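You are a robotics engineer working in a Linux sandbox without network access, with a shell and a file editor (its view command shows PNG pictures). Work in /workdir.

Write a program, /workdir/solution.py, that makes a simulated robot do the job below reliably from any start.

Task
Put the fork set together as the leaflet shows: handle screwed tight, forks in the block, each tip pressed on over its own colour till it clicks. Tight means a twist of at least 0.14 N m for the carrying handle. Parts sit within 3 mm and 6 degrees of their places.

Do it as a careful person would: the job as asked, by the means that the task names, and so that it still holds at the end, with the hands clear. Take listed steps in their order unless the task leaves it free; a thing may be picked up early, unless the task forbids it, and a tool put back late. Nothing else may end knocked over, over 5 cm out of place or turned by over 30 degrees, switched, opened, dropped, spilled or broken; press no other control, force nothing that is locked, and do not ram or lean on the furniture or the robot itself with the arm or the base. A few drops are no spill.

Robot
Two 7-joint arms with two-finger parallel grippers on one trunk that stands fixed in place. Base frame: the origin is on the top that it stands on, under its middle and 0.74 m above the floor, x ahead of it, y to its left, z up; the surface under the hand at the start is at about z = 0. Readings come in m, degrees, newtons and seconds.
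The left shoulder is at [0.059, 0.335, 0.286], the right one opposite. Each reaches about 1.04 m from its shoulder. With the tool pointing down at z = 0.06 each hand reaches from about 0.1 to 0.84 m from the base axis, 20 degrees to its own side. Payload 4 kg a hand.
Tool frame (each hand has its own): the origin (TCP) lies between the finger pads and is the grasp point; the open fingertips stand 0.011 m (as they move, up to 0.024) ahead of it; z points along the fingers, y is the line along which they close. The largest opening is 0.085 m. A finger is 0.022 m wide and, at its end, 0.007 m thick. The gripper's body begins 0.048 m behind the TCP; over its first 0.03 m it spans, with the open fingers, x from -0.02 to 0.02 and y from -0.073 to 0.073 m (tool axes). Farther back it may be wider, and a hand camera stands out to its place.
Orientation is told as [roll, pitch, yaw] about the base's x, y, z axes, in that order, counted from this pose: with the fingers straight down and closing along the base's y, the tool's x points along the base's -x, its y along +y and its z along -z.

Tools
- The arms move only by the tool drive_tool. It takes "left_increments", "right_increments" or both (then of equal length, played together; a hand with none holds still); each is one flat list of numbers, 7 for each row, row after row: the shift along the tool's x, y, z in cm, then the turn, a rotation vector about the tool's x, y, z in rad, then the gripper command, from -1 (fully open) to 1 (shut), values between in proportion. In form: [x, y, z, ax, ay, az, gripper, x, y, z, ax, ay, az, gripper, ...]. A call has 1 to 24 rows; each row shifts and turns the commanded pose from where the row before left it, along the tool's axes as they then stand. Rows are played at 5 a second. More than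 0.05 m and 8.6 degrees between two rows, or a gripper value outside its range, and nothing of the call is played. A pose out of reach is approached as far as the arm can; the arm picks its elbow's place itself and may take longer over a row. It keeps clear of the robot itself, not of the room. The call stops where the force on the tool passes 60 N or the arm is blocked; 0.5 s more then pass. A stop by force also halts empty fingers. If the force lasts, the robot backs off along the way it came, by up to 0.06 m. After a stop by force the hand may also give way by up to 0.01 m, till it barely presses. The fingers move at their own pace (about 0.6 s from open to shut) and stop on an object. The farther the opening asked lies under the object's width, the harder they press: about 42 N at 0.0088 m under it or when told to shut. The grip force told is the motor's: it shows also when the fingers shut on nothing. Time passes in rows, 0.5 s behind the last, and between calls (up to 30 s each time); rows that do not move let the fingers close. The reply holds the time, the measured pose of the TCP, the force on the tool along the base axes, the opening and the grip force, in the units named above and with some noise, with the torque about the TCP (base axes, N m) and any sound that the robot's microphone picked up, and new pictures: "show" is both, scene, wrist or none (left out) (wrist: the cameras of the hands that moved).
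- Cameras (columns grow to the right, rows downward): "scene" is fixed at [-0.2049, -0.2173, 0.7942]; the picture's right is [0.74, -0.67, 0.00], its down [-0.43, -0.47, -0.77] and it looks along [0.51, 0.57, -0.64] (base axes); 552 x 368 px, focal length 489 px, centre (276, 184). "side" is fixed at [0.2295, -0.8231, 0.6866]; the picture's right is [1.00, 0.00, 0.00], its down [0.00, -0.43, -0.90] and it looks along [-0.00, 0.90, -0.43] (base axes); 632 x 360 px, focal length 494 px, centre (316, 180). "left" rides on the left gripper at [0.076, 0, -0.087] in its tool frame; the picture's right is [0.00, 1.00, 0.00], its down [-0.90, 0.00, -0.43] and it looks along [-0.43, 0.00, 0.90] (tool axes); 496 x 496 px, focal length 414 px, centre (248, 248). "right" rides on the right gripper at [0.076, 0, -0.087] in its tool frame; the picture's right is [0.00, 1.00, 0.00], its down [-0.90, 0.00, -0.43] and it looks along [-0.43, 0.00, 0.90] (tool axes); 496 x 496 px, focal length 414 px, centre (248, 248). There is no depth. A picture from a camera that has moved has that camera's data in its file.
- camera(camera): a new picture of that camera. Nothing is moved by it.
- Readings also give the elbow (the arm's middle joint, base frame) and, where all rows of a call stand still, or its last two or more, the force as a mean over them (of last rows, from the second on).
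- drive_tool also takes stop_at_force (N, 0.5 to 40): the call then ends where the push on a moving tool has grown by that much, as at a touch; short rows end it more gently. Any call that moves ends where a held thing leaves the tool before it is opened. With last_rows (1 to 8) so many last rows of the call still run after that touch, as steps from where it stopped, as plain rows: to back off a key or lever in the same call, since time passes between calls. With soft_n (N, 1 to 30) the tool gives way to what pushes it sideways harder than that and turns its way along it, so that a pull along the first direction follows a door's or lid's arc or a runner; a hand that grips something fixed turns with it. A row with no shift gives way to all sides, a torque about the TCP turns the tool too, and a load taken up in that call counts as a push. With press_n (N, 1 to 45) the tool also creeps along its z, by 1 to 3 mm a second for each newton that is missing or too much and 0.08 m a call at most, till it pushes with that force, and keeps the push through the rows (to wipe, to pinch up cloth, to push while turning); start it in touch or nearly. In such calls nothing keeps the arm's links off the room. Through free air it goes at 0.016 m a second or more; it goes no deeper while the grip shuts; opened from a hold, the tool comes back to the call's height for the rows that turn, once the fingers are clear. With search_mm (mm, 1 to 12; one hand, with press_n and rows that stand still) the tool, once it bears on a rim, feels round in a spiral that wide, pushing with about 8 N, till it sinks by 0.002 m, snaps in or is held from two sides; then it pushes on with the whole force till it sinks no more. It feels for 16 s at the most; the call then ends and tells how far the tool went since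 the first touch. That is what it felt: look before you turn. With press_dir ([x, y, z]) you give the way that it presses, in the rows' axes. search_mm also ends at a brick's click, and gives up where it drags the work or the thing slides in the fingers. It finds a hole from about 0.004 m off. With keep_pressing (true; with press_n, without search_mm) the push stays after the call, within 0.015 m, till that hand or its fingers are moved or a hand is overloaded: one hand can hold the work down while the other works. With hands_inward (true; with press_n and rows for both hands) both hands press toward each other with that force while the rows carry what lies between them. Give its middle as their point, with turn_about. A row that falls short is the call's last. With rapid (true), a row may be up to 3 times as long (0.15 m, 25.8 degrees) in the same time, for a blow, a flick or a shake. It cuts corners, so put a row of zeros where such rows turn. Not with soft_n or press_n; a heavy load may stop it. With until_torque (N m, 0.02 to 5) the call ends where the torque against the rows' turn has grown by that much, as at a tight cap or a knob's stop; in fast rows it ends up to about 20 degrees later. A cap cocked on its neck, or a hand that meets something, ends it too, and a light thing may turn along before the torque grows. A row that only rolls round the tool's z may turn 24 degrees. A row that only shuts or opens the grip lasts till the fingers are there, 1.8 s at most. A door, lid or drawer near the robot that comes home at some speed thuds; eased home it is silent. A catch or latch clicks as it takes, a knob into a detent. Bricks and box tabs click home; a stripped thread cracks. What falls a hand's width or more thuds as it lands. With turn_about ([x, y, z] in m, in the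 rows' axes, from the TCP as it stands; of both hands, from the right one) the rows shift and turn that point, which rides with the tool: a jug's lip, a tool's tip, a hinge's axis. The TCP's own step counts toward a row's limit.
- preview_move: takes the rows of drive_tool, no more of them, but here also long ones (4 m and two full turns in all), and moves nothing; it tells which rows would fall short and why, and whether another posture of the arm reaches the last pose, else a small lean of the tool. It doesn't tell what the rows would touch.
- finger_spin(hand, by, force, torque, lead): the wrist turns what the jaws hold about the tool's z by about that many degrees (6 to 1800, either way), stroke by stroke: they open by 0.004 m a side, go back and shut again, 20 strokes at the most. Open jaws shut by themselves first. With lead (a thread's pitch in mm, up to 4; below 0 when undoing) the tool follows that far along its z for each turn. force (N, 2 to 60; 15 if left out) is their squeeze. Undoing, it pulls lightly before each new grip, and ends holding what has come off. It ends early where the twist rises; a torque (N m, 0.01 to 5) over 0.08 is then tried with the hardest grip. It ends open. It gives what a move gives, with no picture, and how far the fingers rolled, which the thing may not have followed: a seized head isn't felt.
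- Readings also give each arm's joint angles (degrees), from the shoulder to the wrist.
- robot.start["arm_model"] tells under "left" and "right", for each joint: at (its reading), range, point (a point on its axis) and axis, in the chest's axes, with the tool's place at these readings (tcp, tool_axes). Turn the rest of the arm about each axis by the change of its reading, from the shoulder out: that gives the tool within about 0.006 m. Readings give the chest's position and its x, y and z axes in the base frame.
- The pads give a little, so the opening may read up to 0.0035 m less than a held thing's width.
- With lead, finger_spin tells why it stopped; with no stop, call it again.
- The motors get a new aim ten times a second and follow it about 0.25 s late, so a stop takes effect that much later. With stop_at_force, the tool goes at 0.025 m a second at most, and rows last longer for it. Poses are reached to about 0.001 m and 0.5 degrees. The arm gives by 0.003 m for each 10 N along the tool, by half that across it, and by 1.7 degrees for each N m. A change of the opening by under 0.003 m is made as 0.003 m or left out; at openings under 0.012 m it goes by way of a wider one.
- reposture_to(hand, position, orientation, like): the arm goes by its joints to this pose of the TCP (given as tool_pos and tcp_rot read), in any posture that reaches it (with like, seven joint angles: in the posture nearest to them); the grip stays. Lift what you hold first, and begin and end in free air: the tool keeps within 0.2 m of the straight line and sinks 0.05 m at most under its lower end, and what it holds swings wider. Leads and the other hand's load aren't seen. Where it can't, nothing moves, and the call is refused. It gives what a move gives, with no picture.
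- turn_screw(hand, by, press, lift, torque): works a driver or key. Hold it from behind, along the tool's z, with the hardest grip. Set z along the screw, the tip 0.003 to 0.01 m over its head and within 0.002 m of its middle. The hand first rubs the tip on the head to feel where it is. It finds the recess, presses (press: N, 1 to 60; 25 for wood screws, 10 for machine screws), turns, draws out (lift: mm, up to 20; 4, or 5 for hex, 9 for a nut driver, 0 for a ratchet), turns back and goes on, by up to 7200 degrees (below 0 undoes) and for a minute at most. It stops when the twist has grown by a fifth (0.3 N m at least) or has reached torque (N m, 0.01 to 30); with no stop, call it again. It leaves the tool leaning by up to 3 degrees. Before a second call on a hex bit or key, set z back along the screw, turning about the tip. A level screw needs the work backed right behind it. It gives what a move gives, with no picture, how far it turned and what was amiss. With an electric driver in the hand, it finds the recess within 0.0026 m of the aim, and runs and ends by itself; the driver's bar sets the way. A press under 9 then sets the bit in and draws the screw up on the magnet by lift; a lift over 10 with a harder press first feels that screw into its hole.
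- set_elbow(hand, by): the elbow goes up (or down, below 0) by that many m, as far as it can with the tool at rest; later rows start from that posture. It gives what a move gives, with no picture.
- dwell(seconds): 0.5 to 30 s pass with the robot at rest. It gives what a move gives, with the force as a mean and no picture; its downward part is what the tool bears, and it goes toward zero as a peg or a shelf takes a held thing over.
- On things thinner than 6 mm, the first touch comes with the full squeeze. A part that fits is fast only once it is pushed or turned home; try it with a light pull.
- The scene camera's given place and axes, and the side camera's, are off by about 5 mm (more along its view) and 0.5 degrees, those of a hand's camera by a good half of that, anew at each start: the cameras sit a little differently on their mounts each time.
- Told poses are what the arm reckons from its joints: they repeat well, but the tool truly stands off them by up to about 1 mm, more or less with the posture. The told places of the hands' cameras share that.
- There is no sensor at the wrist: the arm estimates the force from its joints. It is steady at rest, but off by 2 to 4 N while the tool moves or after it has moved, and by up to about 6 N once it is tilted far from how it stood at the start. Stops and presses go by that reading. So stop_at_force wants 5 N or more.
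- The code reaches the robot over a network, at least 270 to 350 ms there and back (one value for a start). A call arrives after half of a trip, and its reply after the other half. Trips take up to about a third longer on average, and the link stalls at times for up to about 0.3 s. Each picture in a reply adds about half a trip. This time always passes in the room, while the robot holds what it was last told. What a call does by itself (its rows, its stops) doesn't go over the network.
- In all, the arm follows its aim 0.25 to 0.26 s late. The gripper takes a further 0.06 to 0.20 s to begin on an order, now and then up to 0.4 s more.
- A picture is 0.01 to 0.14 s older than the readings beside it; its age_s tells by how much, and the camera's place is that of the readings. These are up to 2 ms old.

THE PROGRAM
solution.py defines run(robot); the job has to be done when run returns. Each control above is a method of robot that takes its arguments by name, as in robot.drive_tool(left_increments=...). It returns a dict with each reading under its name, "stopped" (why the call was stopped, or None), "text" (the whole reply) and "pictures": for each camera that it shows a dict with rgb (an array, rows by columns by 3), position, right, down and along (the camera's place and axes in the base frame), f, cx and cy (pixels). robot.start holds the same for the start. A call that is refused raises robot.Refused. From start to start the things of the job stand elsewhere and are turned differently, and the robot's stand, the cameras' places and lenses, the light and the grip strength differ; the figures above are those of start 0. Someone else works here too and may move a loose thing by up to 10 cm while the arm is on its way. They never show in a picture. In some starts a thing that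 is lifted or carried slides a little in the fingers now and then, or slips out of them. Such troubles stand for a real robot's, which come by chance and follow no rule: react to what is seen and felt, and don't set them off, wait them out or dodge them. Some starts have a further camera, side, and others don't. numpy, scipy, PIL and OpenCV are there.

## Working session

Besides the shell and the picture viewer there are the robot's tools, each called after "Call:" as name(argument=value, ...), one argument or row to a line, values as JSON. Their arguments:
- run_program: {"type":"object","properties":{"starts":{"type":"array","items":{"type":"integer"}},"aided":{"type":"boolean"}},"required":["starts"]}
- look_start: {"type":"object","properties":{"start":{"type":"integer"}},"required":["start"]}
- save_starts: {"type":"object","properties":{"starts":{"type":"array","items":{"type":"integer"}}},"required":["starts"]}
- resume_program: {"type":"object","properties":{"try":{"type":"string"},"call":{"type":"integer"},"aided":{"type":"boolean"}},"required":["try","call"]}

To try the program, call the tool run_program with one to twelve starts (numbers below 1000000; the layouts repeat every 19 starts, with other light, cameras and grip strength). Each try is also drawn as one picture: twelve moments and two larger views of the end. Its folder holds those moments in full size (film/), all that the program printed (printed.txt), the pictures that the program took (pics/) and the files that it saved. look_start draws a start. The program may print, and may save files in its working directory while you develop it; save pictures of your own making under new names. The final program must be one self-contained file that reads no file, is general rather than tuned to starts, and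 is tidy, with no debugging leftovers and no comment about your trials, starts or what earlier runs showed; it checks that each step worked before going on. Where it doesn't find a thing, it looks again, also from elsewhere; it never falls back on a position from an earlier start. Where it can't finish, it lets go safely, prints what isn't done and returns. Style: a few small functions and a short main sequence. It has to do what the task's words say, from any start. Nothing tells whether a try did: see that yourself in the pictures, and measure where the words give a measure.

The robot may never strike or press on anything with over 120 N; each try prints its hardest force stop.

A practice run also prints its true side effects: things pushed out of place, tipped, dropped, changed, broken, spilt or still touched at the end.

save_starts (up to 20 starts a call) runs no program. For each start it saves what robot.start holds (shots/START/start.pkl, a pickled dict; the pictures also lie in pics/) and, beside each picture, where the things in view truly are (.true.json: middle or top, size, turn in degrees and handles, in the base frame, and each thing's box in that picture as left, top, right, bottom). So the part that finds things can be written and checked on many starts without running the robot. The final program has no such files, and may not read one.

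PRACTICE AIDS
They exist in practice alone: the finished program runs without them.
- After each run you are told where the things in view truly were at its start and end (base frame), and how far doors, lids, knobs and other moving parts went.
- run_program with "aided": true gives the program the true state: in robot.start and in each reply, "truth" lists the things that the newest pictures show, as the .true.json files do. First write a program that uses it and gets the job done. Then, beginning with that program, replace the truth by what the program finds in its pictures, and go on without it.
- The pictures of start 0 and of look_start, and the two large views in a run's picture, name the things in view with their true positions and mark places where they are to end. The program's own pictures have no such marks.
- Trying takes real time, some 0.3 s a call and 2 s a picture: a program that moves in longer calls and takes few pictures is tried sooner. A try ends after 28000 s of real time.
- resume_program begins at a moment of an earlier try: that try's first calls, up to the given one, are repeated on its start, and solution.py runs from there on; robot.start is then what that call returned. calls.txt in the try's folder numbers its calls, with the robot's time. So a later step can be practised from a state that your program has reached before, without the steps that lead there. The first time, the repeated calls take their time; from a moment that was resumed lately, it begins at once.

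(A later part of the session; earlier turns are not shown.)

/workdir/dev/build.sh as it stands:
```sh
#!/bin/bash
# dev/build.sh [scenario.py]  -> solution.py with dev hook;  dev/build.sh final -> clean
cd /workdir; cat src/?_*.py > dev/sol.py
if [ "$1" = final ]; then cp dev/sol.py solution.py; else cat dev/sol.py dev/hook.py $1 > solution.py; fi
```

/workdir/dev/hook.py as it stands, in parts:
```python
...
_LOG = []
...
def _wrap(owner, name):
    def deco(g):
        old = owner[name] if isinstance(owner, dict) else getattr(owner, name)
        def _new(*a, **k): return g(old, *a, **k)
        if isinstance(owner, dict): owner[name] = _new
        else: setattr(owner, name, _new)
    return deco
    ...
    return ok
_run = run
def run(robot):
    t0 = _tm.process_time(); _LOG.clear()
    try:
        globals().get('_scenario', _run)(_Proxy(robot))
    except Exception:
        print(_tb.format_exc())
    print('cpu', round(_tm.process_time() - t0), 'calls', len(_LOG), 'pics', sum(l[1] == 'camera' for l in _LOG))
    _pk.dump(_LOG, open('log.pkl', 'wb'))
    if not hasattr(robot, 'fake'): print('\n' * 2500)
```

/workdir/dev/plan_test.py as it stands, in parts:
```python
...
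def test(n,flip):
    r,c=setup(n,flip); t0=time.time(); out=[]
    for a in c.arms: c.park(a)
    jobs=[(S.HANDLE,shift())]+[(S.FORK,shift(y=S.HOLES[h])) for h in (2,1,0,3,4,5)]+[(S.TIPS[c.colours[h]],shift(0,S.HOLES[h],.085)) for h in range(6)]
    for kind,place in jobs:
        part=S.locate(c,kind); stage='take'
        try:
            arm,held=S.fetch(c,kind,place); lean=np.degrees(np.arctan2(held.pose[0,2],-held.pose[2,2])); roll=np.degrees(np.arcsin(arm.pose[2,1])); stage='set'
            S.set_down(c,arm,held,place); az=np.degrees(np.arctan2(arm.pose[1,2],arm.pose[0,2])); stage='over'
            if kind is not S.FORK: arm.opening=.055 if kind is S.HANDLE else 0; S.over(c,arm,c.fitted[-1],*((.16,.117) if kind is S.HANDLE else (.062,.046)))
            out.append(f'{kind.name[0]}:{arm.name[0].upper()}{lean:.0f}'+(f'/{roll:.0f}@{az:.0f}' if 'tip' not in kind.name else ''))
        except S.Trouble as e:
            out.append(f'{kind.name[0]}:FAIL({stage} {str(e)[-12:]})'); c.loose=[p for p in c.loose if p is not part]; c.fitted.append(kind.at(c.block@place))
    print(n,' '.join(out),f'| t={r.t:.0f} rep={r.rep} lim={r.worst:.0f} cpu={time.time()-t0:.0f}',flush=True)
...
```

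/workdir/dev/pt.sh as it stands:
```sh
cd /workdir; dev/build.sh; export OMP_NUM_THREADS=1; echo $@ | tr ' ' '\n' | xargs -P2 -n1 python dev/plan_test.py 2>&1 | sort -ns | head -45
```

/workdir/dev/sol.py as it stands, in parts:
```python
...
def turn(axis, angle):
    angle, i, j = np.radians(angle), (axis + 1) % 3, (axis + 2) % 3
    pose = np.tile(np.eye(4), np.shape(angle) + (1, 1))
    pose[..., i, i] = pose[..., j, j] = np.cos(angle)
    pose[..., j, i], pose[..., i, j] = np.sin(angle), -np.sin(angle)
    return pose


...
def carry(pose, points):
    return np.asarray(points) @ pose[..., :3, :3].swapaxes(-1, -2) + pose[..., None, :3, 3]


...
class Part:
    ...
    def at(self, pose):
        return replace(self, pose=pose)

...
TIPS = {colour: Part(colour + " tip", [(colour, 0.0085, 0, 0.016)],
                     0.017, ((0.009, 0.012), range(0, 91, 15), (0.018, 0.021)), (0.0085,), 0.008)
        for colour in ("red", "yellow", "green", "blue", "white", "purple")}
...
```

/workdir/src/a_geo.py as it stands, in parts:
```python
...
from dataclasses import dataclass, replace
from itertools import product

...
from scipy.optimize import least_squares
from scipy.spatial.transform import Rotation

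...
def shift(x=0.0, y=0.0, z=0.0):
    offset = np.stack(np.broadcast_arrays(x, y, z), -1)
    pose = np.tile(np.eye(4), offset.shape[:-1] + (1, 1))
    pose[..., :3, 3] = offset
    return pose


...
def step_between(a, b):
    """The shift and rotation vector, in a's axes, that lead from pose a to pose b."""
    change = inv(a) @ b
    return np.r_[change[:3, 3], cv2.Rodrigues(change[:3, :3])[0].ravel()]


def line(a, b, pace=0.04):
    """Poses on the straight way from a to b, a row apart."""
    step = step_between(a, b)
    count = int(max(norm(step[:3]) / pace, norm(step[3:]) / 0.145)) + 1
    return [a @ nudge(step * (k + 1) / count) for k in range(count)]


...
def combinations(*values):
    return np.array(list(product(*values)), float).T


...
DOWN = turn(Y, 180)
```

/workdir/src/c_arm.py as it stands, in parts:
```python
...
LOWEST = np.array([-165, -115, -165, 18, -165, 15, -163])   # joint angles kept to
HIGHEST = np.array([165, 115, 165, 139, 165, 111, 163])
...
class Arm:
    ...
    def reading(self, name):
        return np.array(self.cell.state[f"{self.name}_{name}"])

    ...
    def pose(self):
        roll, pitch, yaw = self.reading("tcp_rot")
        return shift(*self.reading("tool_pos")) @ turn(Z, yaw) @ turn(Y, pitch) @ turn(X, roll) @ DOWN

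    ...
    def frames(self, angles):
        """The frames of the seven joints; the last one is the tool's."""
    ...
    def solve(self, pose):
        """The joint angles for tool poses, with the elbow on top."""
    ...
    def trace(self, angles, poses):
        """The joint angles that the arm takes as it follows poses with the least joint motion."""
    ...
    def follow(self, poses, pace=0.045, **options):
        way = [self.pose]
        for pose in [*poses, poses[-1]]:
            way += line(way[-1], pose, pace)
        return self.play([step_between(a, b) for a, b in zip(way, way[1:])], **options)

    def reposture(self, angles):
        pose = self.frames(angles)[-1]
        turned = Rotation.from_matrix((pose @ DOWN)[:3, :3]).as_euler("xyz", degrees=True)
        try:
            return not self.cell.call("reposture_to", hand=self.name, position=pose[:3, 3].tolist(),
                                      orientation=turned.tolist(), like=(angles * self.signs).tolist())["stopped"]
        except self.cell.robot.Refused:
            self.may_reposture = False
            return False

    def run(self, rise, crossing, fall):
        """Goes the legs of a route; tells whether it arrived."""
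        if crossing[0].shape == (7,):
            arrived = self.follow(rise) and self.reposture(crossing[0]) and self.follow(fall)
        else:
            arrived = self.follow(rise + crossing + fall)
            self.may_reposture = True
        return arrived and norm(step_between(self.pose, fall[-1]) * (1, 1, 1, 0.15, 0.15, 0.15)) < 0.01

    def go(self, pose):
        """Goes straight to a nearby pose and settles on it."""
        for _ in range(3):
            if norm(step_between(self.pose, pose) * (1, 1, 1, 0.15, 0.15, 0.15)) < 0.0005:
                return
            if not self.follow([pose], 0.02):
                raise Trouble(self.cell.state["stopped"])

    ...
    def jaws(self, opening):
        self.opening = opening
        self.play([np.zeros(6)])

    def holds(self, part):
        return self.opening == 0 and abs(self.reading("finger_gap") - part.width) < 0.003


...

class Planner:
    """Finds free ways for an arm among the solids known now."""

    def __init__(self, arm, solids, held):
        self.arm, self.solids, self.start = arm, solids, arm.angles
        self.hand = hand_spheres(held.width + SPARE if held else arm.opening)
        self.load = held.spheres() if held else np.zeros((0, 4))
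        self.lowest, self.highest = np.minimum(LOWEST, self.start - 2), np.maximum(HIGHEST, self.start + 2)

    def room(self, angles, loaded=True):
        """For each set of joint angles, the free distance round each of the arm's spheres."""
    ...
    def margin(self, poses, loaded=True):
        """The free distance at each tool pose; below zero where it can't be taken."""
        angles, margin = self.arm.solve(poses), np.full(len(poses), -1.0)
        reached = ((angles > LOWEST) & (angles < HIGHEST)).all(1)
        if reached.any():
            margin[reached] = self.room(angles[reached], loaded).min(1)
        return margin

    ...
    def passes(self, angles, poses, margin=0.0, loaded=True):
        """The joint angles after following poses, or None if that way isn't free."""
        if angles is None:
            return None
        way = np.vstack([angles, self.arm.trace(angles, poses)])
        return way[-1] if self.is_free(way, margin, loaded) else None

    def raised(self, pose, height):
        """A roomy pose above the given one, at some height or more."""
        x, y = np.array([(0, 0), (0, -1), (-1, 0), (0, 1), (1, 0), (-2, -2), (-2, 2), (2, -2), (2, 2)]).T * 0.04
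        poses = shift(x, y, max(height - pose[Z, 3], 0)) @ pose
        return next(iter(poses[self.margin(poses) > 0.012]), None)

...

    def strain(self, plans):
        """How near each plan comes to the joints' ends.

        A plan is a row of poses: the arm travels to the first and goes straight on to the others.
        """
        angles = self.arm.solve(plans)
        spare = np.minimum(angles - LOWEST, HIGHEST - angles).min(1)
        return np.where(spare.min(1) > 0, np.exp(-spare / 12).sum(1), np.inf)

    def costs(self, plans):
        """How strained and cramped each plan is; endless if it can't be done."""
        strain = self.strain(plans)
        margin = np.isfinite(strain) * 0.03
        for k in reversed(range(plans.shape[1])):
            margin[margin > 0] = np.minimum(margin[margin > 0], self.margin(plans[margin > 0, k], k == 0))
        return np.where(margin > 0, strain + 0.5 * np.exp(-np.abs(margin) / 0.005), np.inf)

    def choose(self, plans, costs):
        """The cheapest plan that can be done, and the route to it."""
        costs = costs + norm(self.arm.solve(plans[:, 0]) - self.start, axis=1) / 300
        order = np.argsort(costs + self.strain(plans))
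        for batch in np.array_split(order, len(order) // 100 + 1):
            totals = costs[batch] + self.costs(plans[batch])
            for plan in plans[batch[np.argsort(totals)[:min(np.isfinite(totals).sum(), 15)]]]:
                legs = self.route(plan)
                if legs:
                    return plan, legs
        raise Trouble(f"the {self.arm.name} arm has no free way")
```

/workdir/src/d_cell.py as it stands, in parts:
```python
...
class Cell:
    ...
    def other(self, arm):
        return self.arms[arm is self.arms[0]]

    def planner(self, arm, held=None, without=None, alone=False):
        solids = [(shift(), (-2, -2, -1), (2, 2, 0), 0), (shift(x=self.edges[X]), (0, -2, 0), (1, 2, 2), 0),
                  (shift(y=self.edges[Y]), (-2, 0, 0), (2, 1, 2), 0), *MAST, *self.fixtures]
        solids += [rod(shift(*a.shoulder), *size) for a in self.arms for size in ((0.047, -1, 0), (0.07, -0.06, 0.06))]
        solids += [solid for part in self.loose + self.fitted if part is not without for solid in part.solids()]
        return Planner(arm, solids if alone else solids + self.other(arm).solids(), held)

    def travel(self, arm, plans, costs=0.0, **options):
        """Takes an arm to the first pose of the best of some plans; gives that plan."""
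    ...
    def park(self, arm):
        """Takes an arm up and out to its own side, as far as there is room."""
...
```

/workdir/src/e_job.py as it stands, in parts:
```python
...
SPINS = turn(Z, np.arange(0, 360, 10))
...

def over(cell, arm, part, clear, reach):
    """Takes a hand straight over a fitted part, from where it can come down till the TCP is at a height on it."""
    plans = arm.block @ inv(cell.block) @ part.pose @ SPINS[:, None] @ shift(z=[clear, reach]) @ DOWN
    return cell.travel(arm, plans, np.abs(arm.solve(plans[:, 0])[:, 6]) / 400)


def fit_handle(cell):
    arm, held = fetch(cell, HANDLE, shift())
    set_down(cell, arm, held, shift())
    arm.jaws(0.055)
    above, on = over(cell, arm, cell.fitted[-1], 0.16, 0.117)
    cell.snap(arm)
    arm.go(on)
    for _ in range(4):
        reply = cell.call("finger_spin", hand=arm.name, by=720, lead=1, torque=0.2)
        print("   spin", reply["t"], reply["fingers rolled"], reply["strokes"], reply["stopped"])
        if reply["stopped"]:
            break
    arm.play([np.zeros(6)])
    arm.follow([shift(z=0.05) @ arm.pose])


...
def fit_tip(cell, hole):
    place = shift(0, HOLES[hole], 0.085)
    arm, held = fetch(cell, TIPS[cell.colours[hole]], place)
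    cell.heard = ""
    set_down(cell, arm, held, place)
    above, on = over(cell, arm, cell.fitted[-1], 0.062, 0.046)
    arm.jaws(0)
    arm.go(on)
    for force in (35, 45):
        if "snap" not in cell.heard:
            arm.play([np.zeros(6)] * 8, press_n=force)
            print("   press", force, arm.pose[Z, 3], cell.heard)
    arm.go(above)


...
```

```bash
cd /workdir; python - <<'E'
s=open('src/c_arm.py').read()
a=s.index('    def raised(self'); b=s.index('    def strain(self')
s=s[:a]+'''    def way_out(self, pose, angles):
        """The nearest roomy pose that lies a straight way from the given one."""
        up, back, x, y = combinations((0, 0.03, 0.07, 0.12, 0.18), (0, 0.05, 0.12), *[(0, -0.04, 0.04)] * 2)
        poses = (shift(x, y, up) @ pose @ shift(z=-back))[np.argsort(up + back + 4 * np.hypot(x, y))]
        for batch in np.split(poses, (1, 15)):
            for out in batch[self.margin(batch) > ROOMY + 0.002][:8]:
                if self.passes(angles, line(pose, out)) is not None:
                    return out
        return pose

    def glide(self, start, end):
        """Joint angles on the straight way between two sets of them, a row apart."""
        poses = self.arm.frames(np.linspace(start, end, 9))[-1]
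        rows = sum(max(norm(s[:3]) / 0.035, norm(s[3:]) / 0.125) for s in map(step_between, poses, poses[1:]))
        return np.linspace(start, end, int(max(rows, np.abs(end - start).max() / 12)) + 2)

    def paths(self, start, end):
        """Free chains of joint angles from start to end, the shortest first, over stations drawn at random."""
        if self.is_free(self.glide(start, end), ROOMY):
            yield [end]
        stations = start + RANDOM.uniform(-0.3, 1.3, (200, 1)).clip(0, 1) * (end - start)
        stations += RANDOM.normal((0, -18, 0, -5, 0, 0, 0), (18, 14, 0, 14, 25, 15, 25), stations.shape)
        stations = stations.clip(LOWEST + 8, HIGHEST - 8)
        stations = np.vstack([start, end, stations[self.room(stations).min(1) > 2 * ROOMY][:40]])
        lengths = norm((stations[:, None] - stations) * (2, 2, 1, 1.5, 1, 1, 0.7), axis=2) ** 1.3
        lengths[0, 1] = lengths[1, 0] = np.inf
        is_free = cache(lambda a, b: self.is_free(self.glide(stations[a], stations[b]), ROOMY))
        for _ in range(40):
            onward, chain = dijkstra(lengths, indices=1, return_predecessors=True)[1], [0]
            while onward[chain[-1]] >= 0:
                chain.append(onward[chain[-1]])
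            links = list(zip(chain, chain[1:]))
            if not links:
                return
            a, b = next((link for link in links if not is_free(*link)), links[RANDOM.integers(len(links))])
            if is_free(a, b):
                yield stations[chain[1:]]
            lengths[a, b] = lengths[b, a] = np.inf

    def crossing(self, angles, path, drift):
        """Legs along a path and the angles at its end: rows while the elbow drifts little, else joint moves."""
        legs = []
        for end in path:
            way = self.glide(angles, end)
            poses = self.arm.frames(way)[-1]
            angles = self.passes(angles, poses[1:], ROOMY)
            if angles is not None and (abs(angles[2] - end[2]) < drift or not self.arm.may_reposture):
                legs += list(poses[1:])
            elif self.arm.may_reposture and self.is_free(way, ROOMY):
                legs, angles = legs + [end], end
            else:
                return legs, None
        return legs, angles

    def route(self, rise, plan):
        """The legs that lead from a rise across and down to a plan's first pose, so that the rest can follow."""
        risen = self.arm.trace(self.start, rise)[-1]
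        over = self.way_out(plan[0], self.arm.solve(plan[0]))
        for path in islice(self.paths(risen, self.arm.solve(over)), 4):
            for drift in (25, 0):
                legs, angles = self.crossing(risen, path, drift)
                for k, (a, b) in enumerate(zip([over, *plan], plan)):
                    angles = self.passes(angles, line(a, b, 0.025), loaded=k == 0)
                if angles is not None:
                    return rise + legs + line(over, plan[0], 0.025)
        return None

'''+s[b:]
s=s.replace("legs = self.route(plan)","legs = self.route(rise, plan)")
s=s.replace("        order = np.argsort(costs + self.strain(plans))\n","        order = np.argsort(costs + self.strain(plans))\n        rise = line(self.arm.pose, self.way_out(self.arm.pose, self.start), 0.025)\n")
s=s.replace("sum(), 15)]]]","sum(), 5)]]]")
s=s.replace("class Planner:","ROOMY = 0.01   # the margin kept on the way through the air\nRANDOM = np.random.default_rng(0)\n\n\nclass Planner:")
a=s.index('    def run(self'); b=s.index('    def go(self')
s=s[:a]+'''    def run(self, legs):
        """Goes along a route of tool poses and joint angles; tells whether it arrived."""
        for by_joints, group in groupby(legs, lambda leg: leg.ndim == 1):
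            if not (all(map(self.reposture, group)) if by_joints else self.follow(list(group))):
                return False
        self.may_reposture = True
        return self.is_at(legs[-1], 0.01)

    def is_at(self, pose, within):
        return norm(step_between(self.pose, pose) * (1, 1, 1, 0.15, 0.15, 0.15)) < within

'''+s[b:]
s=s.replace("if norm(step_between(self.pose, pose) * (1, 1, 1, 0.15, 0.15, 0.15)) < 0.0005:","if self.is_at(pose, 0.0005):")
open('src/c_arm.py','w').write(s)
s=open('src/a_geo.py').read()
s=s.replace("from itertools import product","from functools import cache\nfrom itertools import groupby, islice, product").replace("from scipy.spatial","from scipy.sparse.csgraph import dijkstra\nfrom scipy.spatial")
open('src/a_geo.py','w').write(s)
s=open('src/e_job.py').read()
a=s.index('def over(cell'); b=s.index('def fit_handle')
s=s[:a]+'''def over(cell, arm, place, opening, heights):
    """Takes this hand or else the other straight over a place; gives the arm and its poses at some heights there."""
    plans = place @ SPINS[:, None] @ shift(z=heights) @ DOWN
    if cell.planner(arm, alone=True).costs(cell.block @ plans).min() > 1.5:
        arm = cell.other(arm)
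    cell.park(cell.other(arm))
    arm.opening = opening
    return arm, cell.travel(arm, arm.block @ plans, np.abs(arm.solve(arm.block @ plans[:, 0])[:, 6]) / 400)


'''+s[b:]
s=s.replace('''    arm.jaws(0.055)
    above, on = over(cell, arm, cell.fitted[-1], 0.16, 0.117)
''','''    arm, (above, on) = over(cell, arm, shift(), 0.055, (0.16, 0.117))
''').replace('''    above, on = over(cell, arm, cell.fitted[-1], 0.062, 0.046)
    arm.jaws(0)
''','''    arm, (above, on) = over(cell, arm, place, 0, (0.062, 0.046))
''')
open('src/e_job.py','w').write(s)
s=open('dev/plan_test.py').read()
s=s.replace("arm.opening=.055 if kind is S.HANDLE else 0; S.over(c,arm,c.fitted[-1],*((.16,.117) if kind is S.HANDLE else (.062,.046)))","S.over(c,arm,place,*((.055,(.16,.117)) if kind is S.HANDLE else (0,(.062,.046))))")
open('dev/plan_test.py','w').write(s)
E
bash dev/pt.sh $(seq 0 18) | sed 's/f://g; s/  no free way//g'
```

```text
Traceback (most recent call last):
Traceback (most recent call last):
  File "/workdir/dev/plan_test.py", line 39, in <module>
    for a in sys.argv[1:]: test(int(a)%19,180*(int(a)//19))
                           ~~~~^^^^^^^^^^^^^^^^^^^^^^^^^^^^
  File "/workdir/dev/plan_test.py", line 25, in test
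    for a in c.arms: c.park(a)
                     ~~~~~~^^^
  File "/workdir/dev/sol.py", line 730, in park
    self.travel(arm, poses[:, None], -swing / 30)
    ~~~~~~~~~~~^^^^^^^^^^^^^^^^^^^^^^^^^^^^^^^^^^
  File "/workdir/dev/sol.py", line 718, in travel
    if arm.run(*legs):
       ~~~~~~~^^^^^^^
TypeError: Arm.run() takes 2 positional arguments but 4 were given
  File "/workdir/dev/plan_test.py", line 39, in <module>
    for a in sys.argv[1:]: test(int(a)%19,180*(int(a)//19))
                           ~~~~^^^^^^^^^^^^^^^^^^^^^^^^^^^^
  File "/workdir/dev/plan_test.py", line 25, in test
    for a in c.arms: c.park(a)
                     ~~~~~~^^^
  File "/workdir/dev/sol.py", line 730, in park
    self.travel(arm, poses[:, None], -swing / 30)
    ~~~~~~~~~~~^^^^^^^^^^^^^^^^^^^^^^^^^^^^^^^^^^
  File "/workdir/dev/sol.py", line 718, in travel
    if arm.run(*legs):
       ~~~~~~~^^^^^^^
TypeError: Arm.run() takes 2 positional arguments but 10 were given
Traceback (most recent call last):
Traceback (most recent call last):
  File "/workdir/dev/plan_test.py", line 39, in <module>
    for a in sys.argv[1:]: test(int(a)%19,180*(int(a)//19))
                           ~~~~^^^^^^^^^^^^^^^^^^^^^^^^^^^^
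  File "/workdir/dev/plan_test.py", line 25, in test
    for a in c.arms: c.park(a)
                     ~~~~~~^^^
  File "/workdir/dev/sol.py", line 730, in park
    self.travel(arm, poses[:, None], -swing / 30)
    ~~~~~~~~~~~^^^^^^^^^^^^^^^^^^^^^^^^^^^^^^^^^^
  File "/workdir/dev/sol.py", line 718, in travel
    if arm.run(*legs):
       ~~~~~~~^^^^^^^
  File "/workdir/dev/plan_test.py", line 39, in <module>
    for a in sys.argv[1:]: test(int(a)%19,180*(int(a)//19))
                           ~~~~^^^^^^^^^^^^^^^^^^^^^^^^^^^^
```

```bash
cd /workdir; sed -i 's/arm.run(\*legs)/arm.run(legs)/' src/d_cell.py; sed -i 's/| sort -ns | head -45/| grep -v "^  " | sort -ns | sed "s,f:,,g; s,  no free way,,g" | head -45/' dev/pt.sh; bash dev/pt.sh $(seq 0 18)
```

```text
0 h:R-80/-0@120 L-70/-10@-80 L-70/-10@-70 L-70/-0@-60 L-70/-0@60 L-70/-0@50 L-70/10@50 r:L0 y:R30 g:R15 b:L-30 w:R15 p:R0 | t=537 rep=25 lim=10 cpu=27
/workdir/dev/sol.py:718: UserWarning: Gimbal lock detected. Setting third angle to zero since it is not possible to uniquely determine all angles.
/workdir/dev/sol.py:699: UserWarning: Gimbal lock detected. Setting third angle to zero since it is not possible to uniquely determine all angles.
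/workdir/dev/sol.py:699: UserWarning: Gimbal lock detected. Setting third angle to zero since it is not possible to uniquely determine all angles.
/workdir/dev/sol.py:699: UserWarning: Gimbal lock detected. Setting third angle to zero since it is not possible to uniquely determine all angles.
/workdir/dev/sol.py:699: UserWarning: Gimbal lock detected. Setting third angle to zero since it is not possible to uniquely determine all angles.
/workdir/dev/sol.py:699: UserWarning: Gimbal lock detected. Setting third angle to zero since it is not possible to uniquely determine all angles.
1 h:R80/0@120 L-70/-10@-80 L-70/-10@-70 L-70/-10@-60 L-70/0@60 L-70/0@50 L60/-20@50 r:R-45 y:R30 g:R30 b:R15 w:R15 p:L0 | t=563 rep=34 lim=14 cpu=30
2 h:R-80/-0@20 L-70/-10@-80 L-70/-10@-70 L-70/-10@-60 L-70/0@60 L-70/0@50 L60/-20@60 r:L15 y:L0 g:L0 b:R30 w:FAIL(take here it lies) p:R0 | t=439 rep=11 lim=13 cpu=29
3 h:L70/0@-120 R-80/-0@-20 L-70/10@-110 L-70/20@10 L70/10@10 L70/-0@-0 L80/-10@-10 r:R15 y:R0 g:R0 b:R0 w:L15 p:L15 | t=487 rep=19 lim=14 cpu=32
4 h:R80/-10@120 L-70/20@-100 L70/0@-110 R-90/20@0 L70/0@20 L70/0@20 L70/-10@10 r:L0 y:L0 g:L-0 b:R-15 w:R0 p:R0 | t=487 rep=17 lim=10 cpu=31
5 h:L70/0@-120 R-80/10@-20 R-80/10@-10 R80/-20@-20 L-80/30@10 L80/-0@0 L80/-20@-0 r:L0 y:L-15 g:L0 b:L-15 w:L15 p:L-15 | t=480 rep=19 lim=12 cpu=35
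6 h:L70/0@20 R-80/0@-20 R70/-0@-20 R70/-0@-20 R-70/10@100 R-70/20@100 R-70/20@90 r:R0 y:R0 g:R15 b:L0 w:L15 p:L30 | t=486 rep=20 lim=10 cpu=33
7 h:R90/-0@130 L-70/-0@-60 L-70/-0@-60 L-70/-0@-50 L-70/-0@60 L-70/0@60 L-70/-0@60 r:L0 y:L-15 g:L0 b:R15 w:R30 p:R15 | t=494 rep=18 lim=10 cpu=24
8 h:R90/-0@130 L-80/-20@-50 L70/0@-70 L70/0@-60 L70/0@70 L-70/-0@60 L-70/-0@60 r:L-30 y:L-45 g:L-30 b:L0 w:R15 p:R15 | t=528 rep=26 lim=10 cpu=27
9 h:R-90/-0@-30 L70/-0@-120 L-70/20@-110 R-70/20@-10 L80/0@10 L80/-0@0 L-80/30@-10 r:L15 y:L0 g:L0 b:L15 w:L-15 p:R0 | t=516 rep=23 lim=7 cpu=31
10 h:L90/0@20 R-80/-10@-20 R70/-10@-30 R70/-20@-20 L70/-0@10 L70/-0@-0 L60/-0@-10 r:L0 y:L0 g:L0 b:L0 w:L15 p:L15 | t=465 rep=15 lim=15 cpu=36
11 h:R90/-10@130 L-70/-10@-90 L-70/-10@-70 L-70/-10@-50 L-70/40@50 L-70/-0@40 L-80/-0@30 r:R30 y:L-15 g:L-15 b:R15 w:R0 p:R0 | t=526 rep=26 lim=8 cpu=30
12 h:L70/0@-120 L-70/10@-110 L70/-0@-110 L-60/20@-120 L70/-0@10 L70/-10@0 L60/-40@-10 r:L15 y:L0 g:L-15 b:L0 w:L-15 p:L15 | t=437 rep=12 lim=13 cpu=34
13 h:L-80/0@-120 FAIL(take) R-70/10@-10 R70/-20@-20 L70/-0@10 L70/-0@-0 L60/-0@-10 r:L0 y:L0 g:L0 b:L-0 w:L15 p:L15 | t=410 rep=12 lim=18 cpu=33
14 h:R80/-0@130 L-70/-10@-90 L-80/-10@-60 L-70/-10@-50 L-80/-10@40 L-70/0@40 L-70/0@40 r:R-45 y:R15 g:R30 b:L-15 w:R15 p:R0 | t=574 rep=28 lim=8 cpu=27
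15 h:R-80/0@30 L-70/-10@-60 L-70/0@-60 L-70/0@-50 L-70/0@60 L-70/0@60 L-70/0@60 r:L-15 y:L-30 g:L-30 b:R-15 w:R15 p:L-30 | t=523 rep=21 lim=10 cpu=23
16 h:L-80/0@-120 L-70/10@-120 L-70/20@-120 L-70/30@-130 L-60/20@10 R-90/50@110 R-90/50@100 r:R0 y:R15 g:L-15 b:R0 w:R-15 p:L-15 | t=575 rep=24 lim=8 cpu=34
17 h:L-90/0@10 R70/-10@-30 L70/-0@-110 L-60/20@-120 L70/-0@10 L70/-10@0 L60/-40@-10 r:L0 y:L0 g:L0 b:L0 w:R0 p:R0 | t=467 rep=15 lim=13 cpu=33
18 h:R-80/0@120 L-70/-10@-90 L-80/-10@-60 L-70/40@-60 L-70/-0@50 L-70/-0@40 L70/-20@40 r:L-15 y:R-30 g:R-15 b:R0 w:R0 p:R30 | t=564 rep=37 lim=7 cpu=30
```

```bash
cd /workdir; python - <<'E'
s=open('dev/hook.py').read()
s=s.replace("_run = run\n",'''_NAMES = {'handle': ('carrying handle', .055), 'fork': ('dipping fork', -.0175), **{c + ' tip': (c + ' fork tip', .009) for c in TIPS}}
def _truth(part):
    tr = next((l[3].get('truth') for l in _LOG[::-1] if l[1] == 'camera'), None)
    name, z = _NAMES[part.name]; c = carry(part.pose, [(0, 0, z)])[0]
    ts = [t for t in tr or [] if t['name'] == name]
    return (min(ts, key=lambda t: norm(t['centre'] - c)), c) if ts else (None, c)
def _tag(cell=None): return f'[{len(_LOG)-1} t={next(l[3]["t"] for l in _LOG[::-1] if "t" in l[3]):.0f}]'
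@_wrap(globals(), 'settle')
def _settle(old, views, part):
    p = old(views, part); t, c = _truth(p)
    print(_tag(), 'settle', p.name, c, 'axis', p.pose[:3, 2].round(2), t and ('err', ((c - t['centre']) * 1e3).round(1), t['yaw'], t['tilt']))
    return p
_HELD = {}
@_wrap(globals(), 'fetch')
def _fetch(old, cell, *a, **k):
    arm, held = old(cell, *a, **k); _HELD[arm.name] = held
    print(_tag(), 'fetched', held.name, arm.name, 'lean', round(np.degrees(np.arctan2(held.pose[0, 2], -held.pose[2, 2]))), 'roll', round(np.degrees(np.arcsin(arm.pose[2, 1]))), 'gap', arm.reading('finger_gap'), arm.reading('gripper_force'))
    return arm, held
@_wrap(Cell, 'snap')
def _snap(old, cell, arm):
    v = old(cell, arm)
    for a in cell.arms:
        if a.name in _HELD and a.holds(_HELD[a.name]):
            p = _HELD[a.name]; p = p.at(a.pose @ p.pose); t, c = _truth(p)
            if t: print('   ', _tag(), 'in hand: true-model (tool axes)', ((t['centre'] - c) @ a.pose[:3, :3] * 1e3).round(1), 'tilt', t['tilt'], round(np.degrees(np.arccos(min(p.pose[2, 2], 1)))), 'gap', a.reading('finger_gap'))
    return v
_run = run
''')
s=s.replace("    t0 = _tm.process_time(); _LOG.clear()\n","    t0 = _tm.process_time(); _LOG.clear(); out = _sys.stdout\n    if not hasattr(robot, 'fake'): _sys.stdout = open('dbg.txt', 'w', buffering=1)\n")
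s=s.replace("    if not hasattr(robot, 'fake'): print('\\n' * 2500)\n","    _sys.stdout = out\n")
open('dev/hook.py','w').write(s)
s=open('src/c_arm.py').read()
s=s.replace('''        turned = Rotation.from_matrix((pose @ DOWN)[:3, :3]).as_euler("xyz", degrees=True)
''','''        turned = Rotation.from_matrix((pose @ turn(Y, 180.01))[:3, :3]).as_euler("xyz", degrees=True)
''')
open('src/c_arm.py','w').write(s)
E
dev/build.sh
```

```text
(no output)
```

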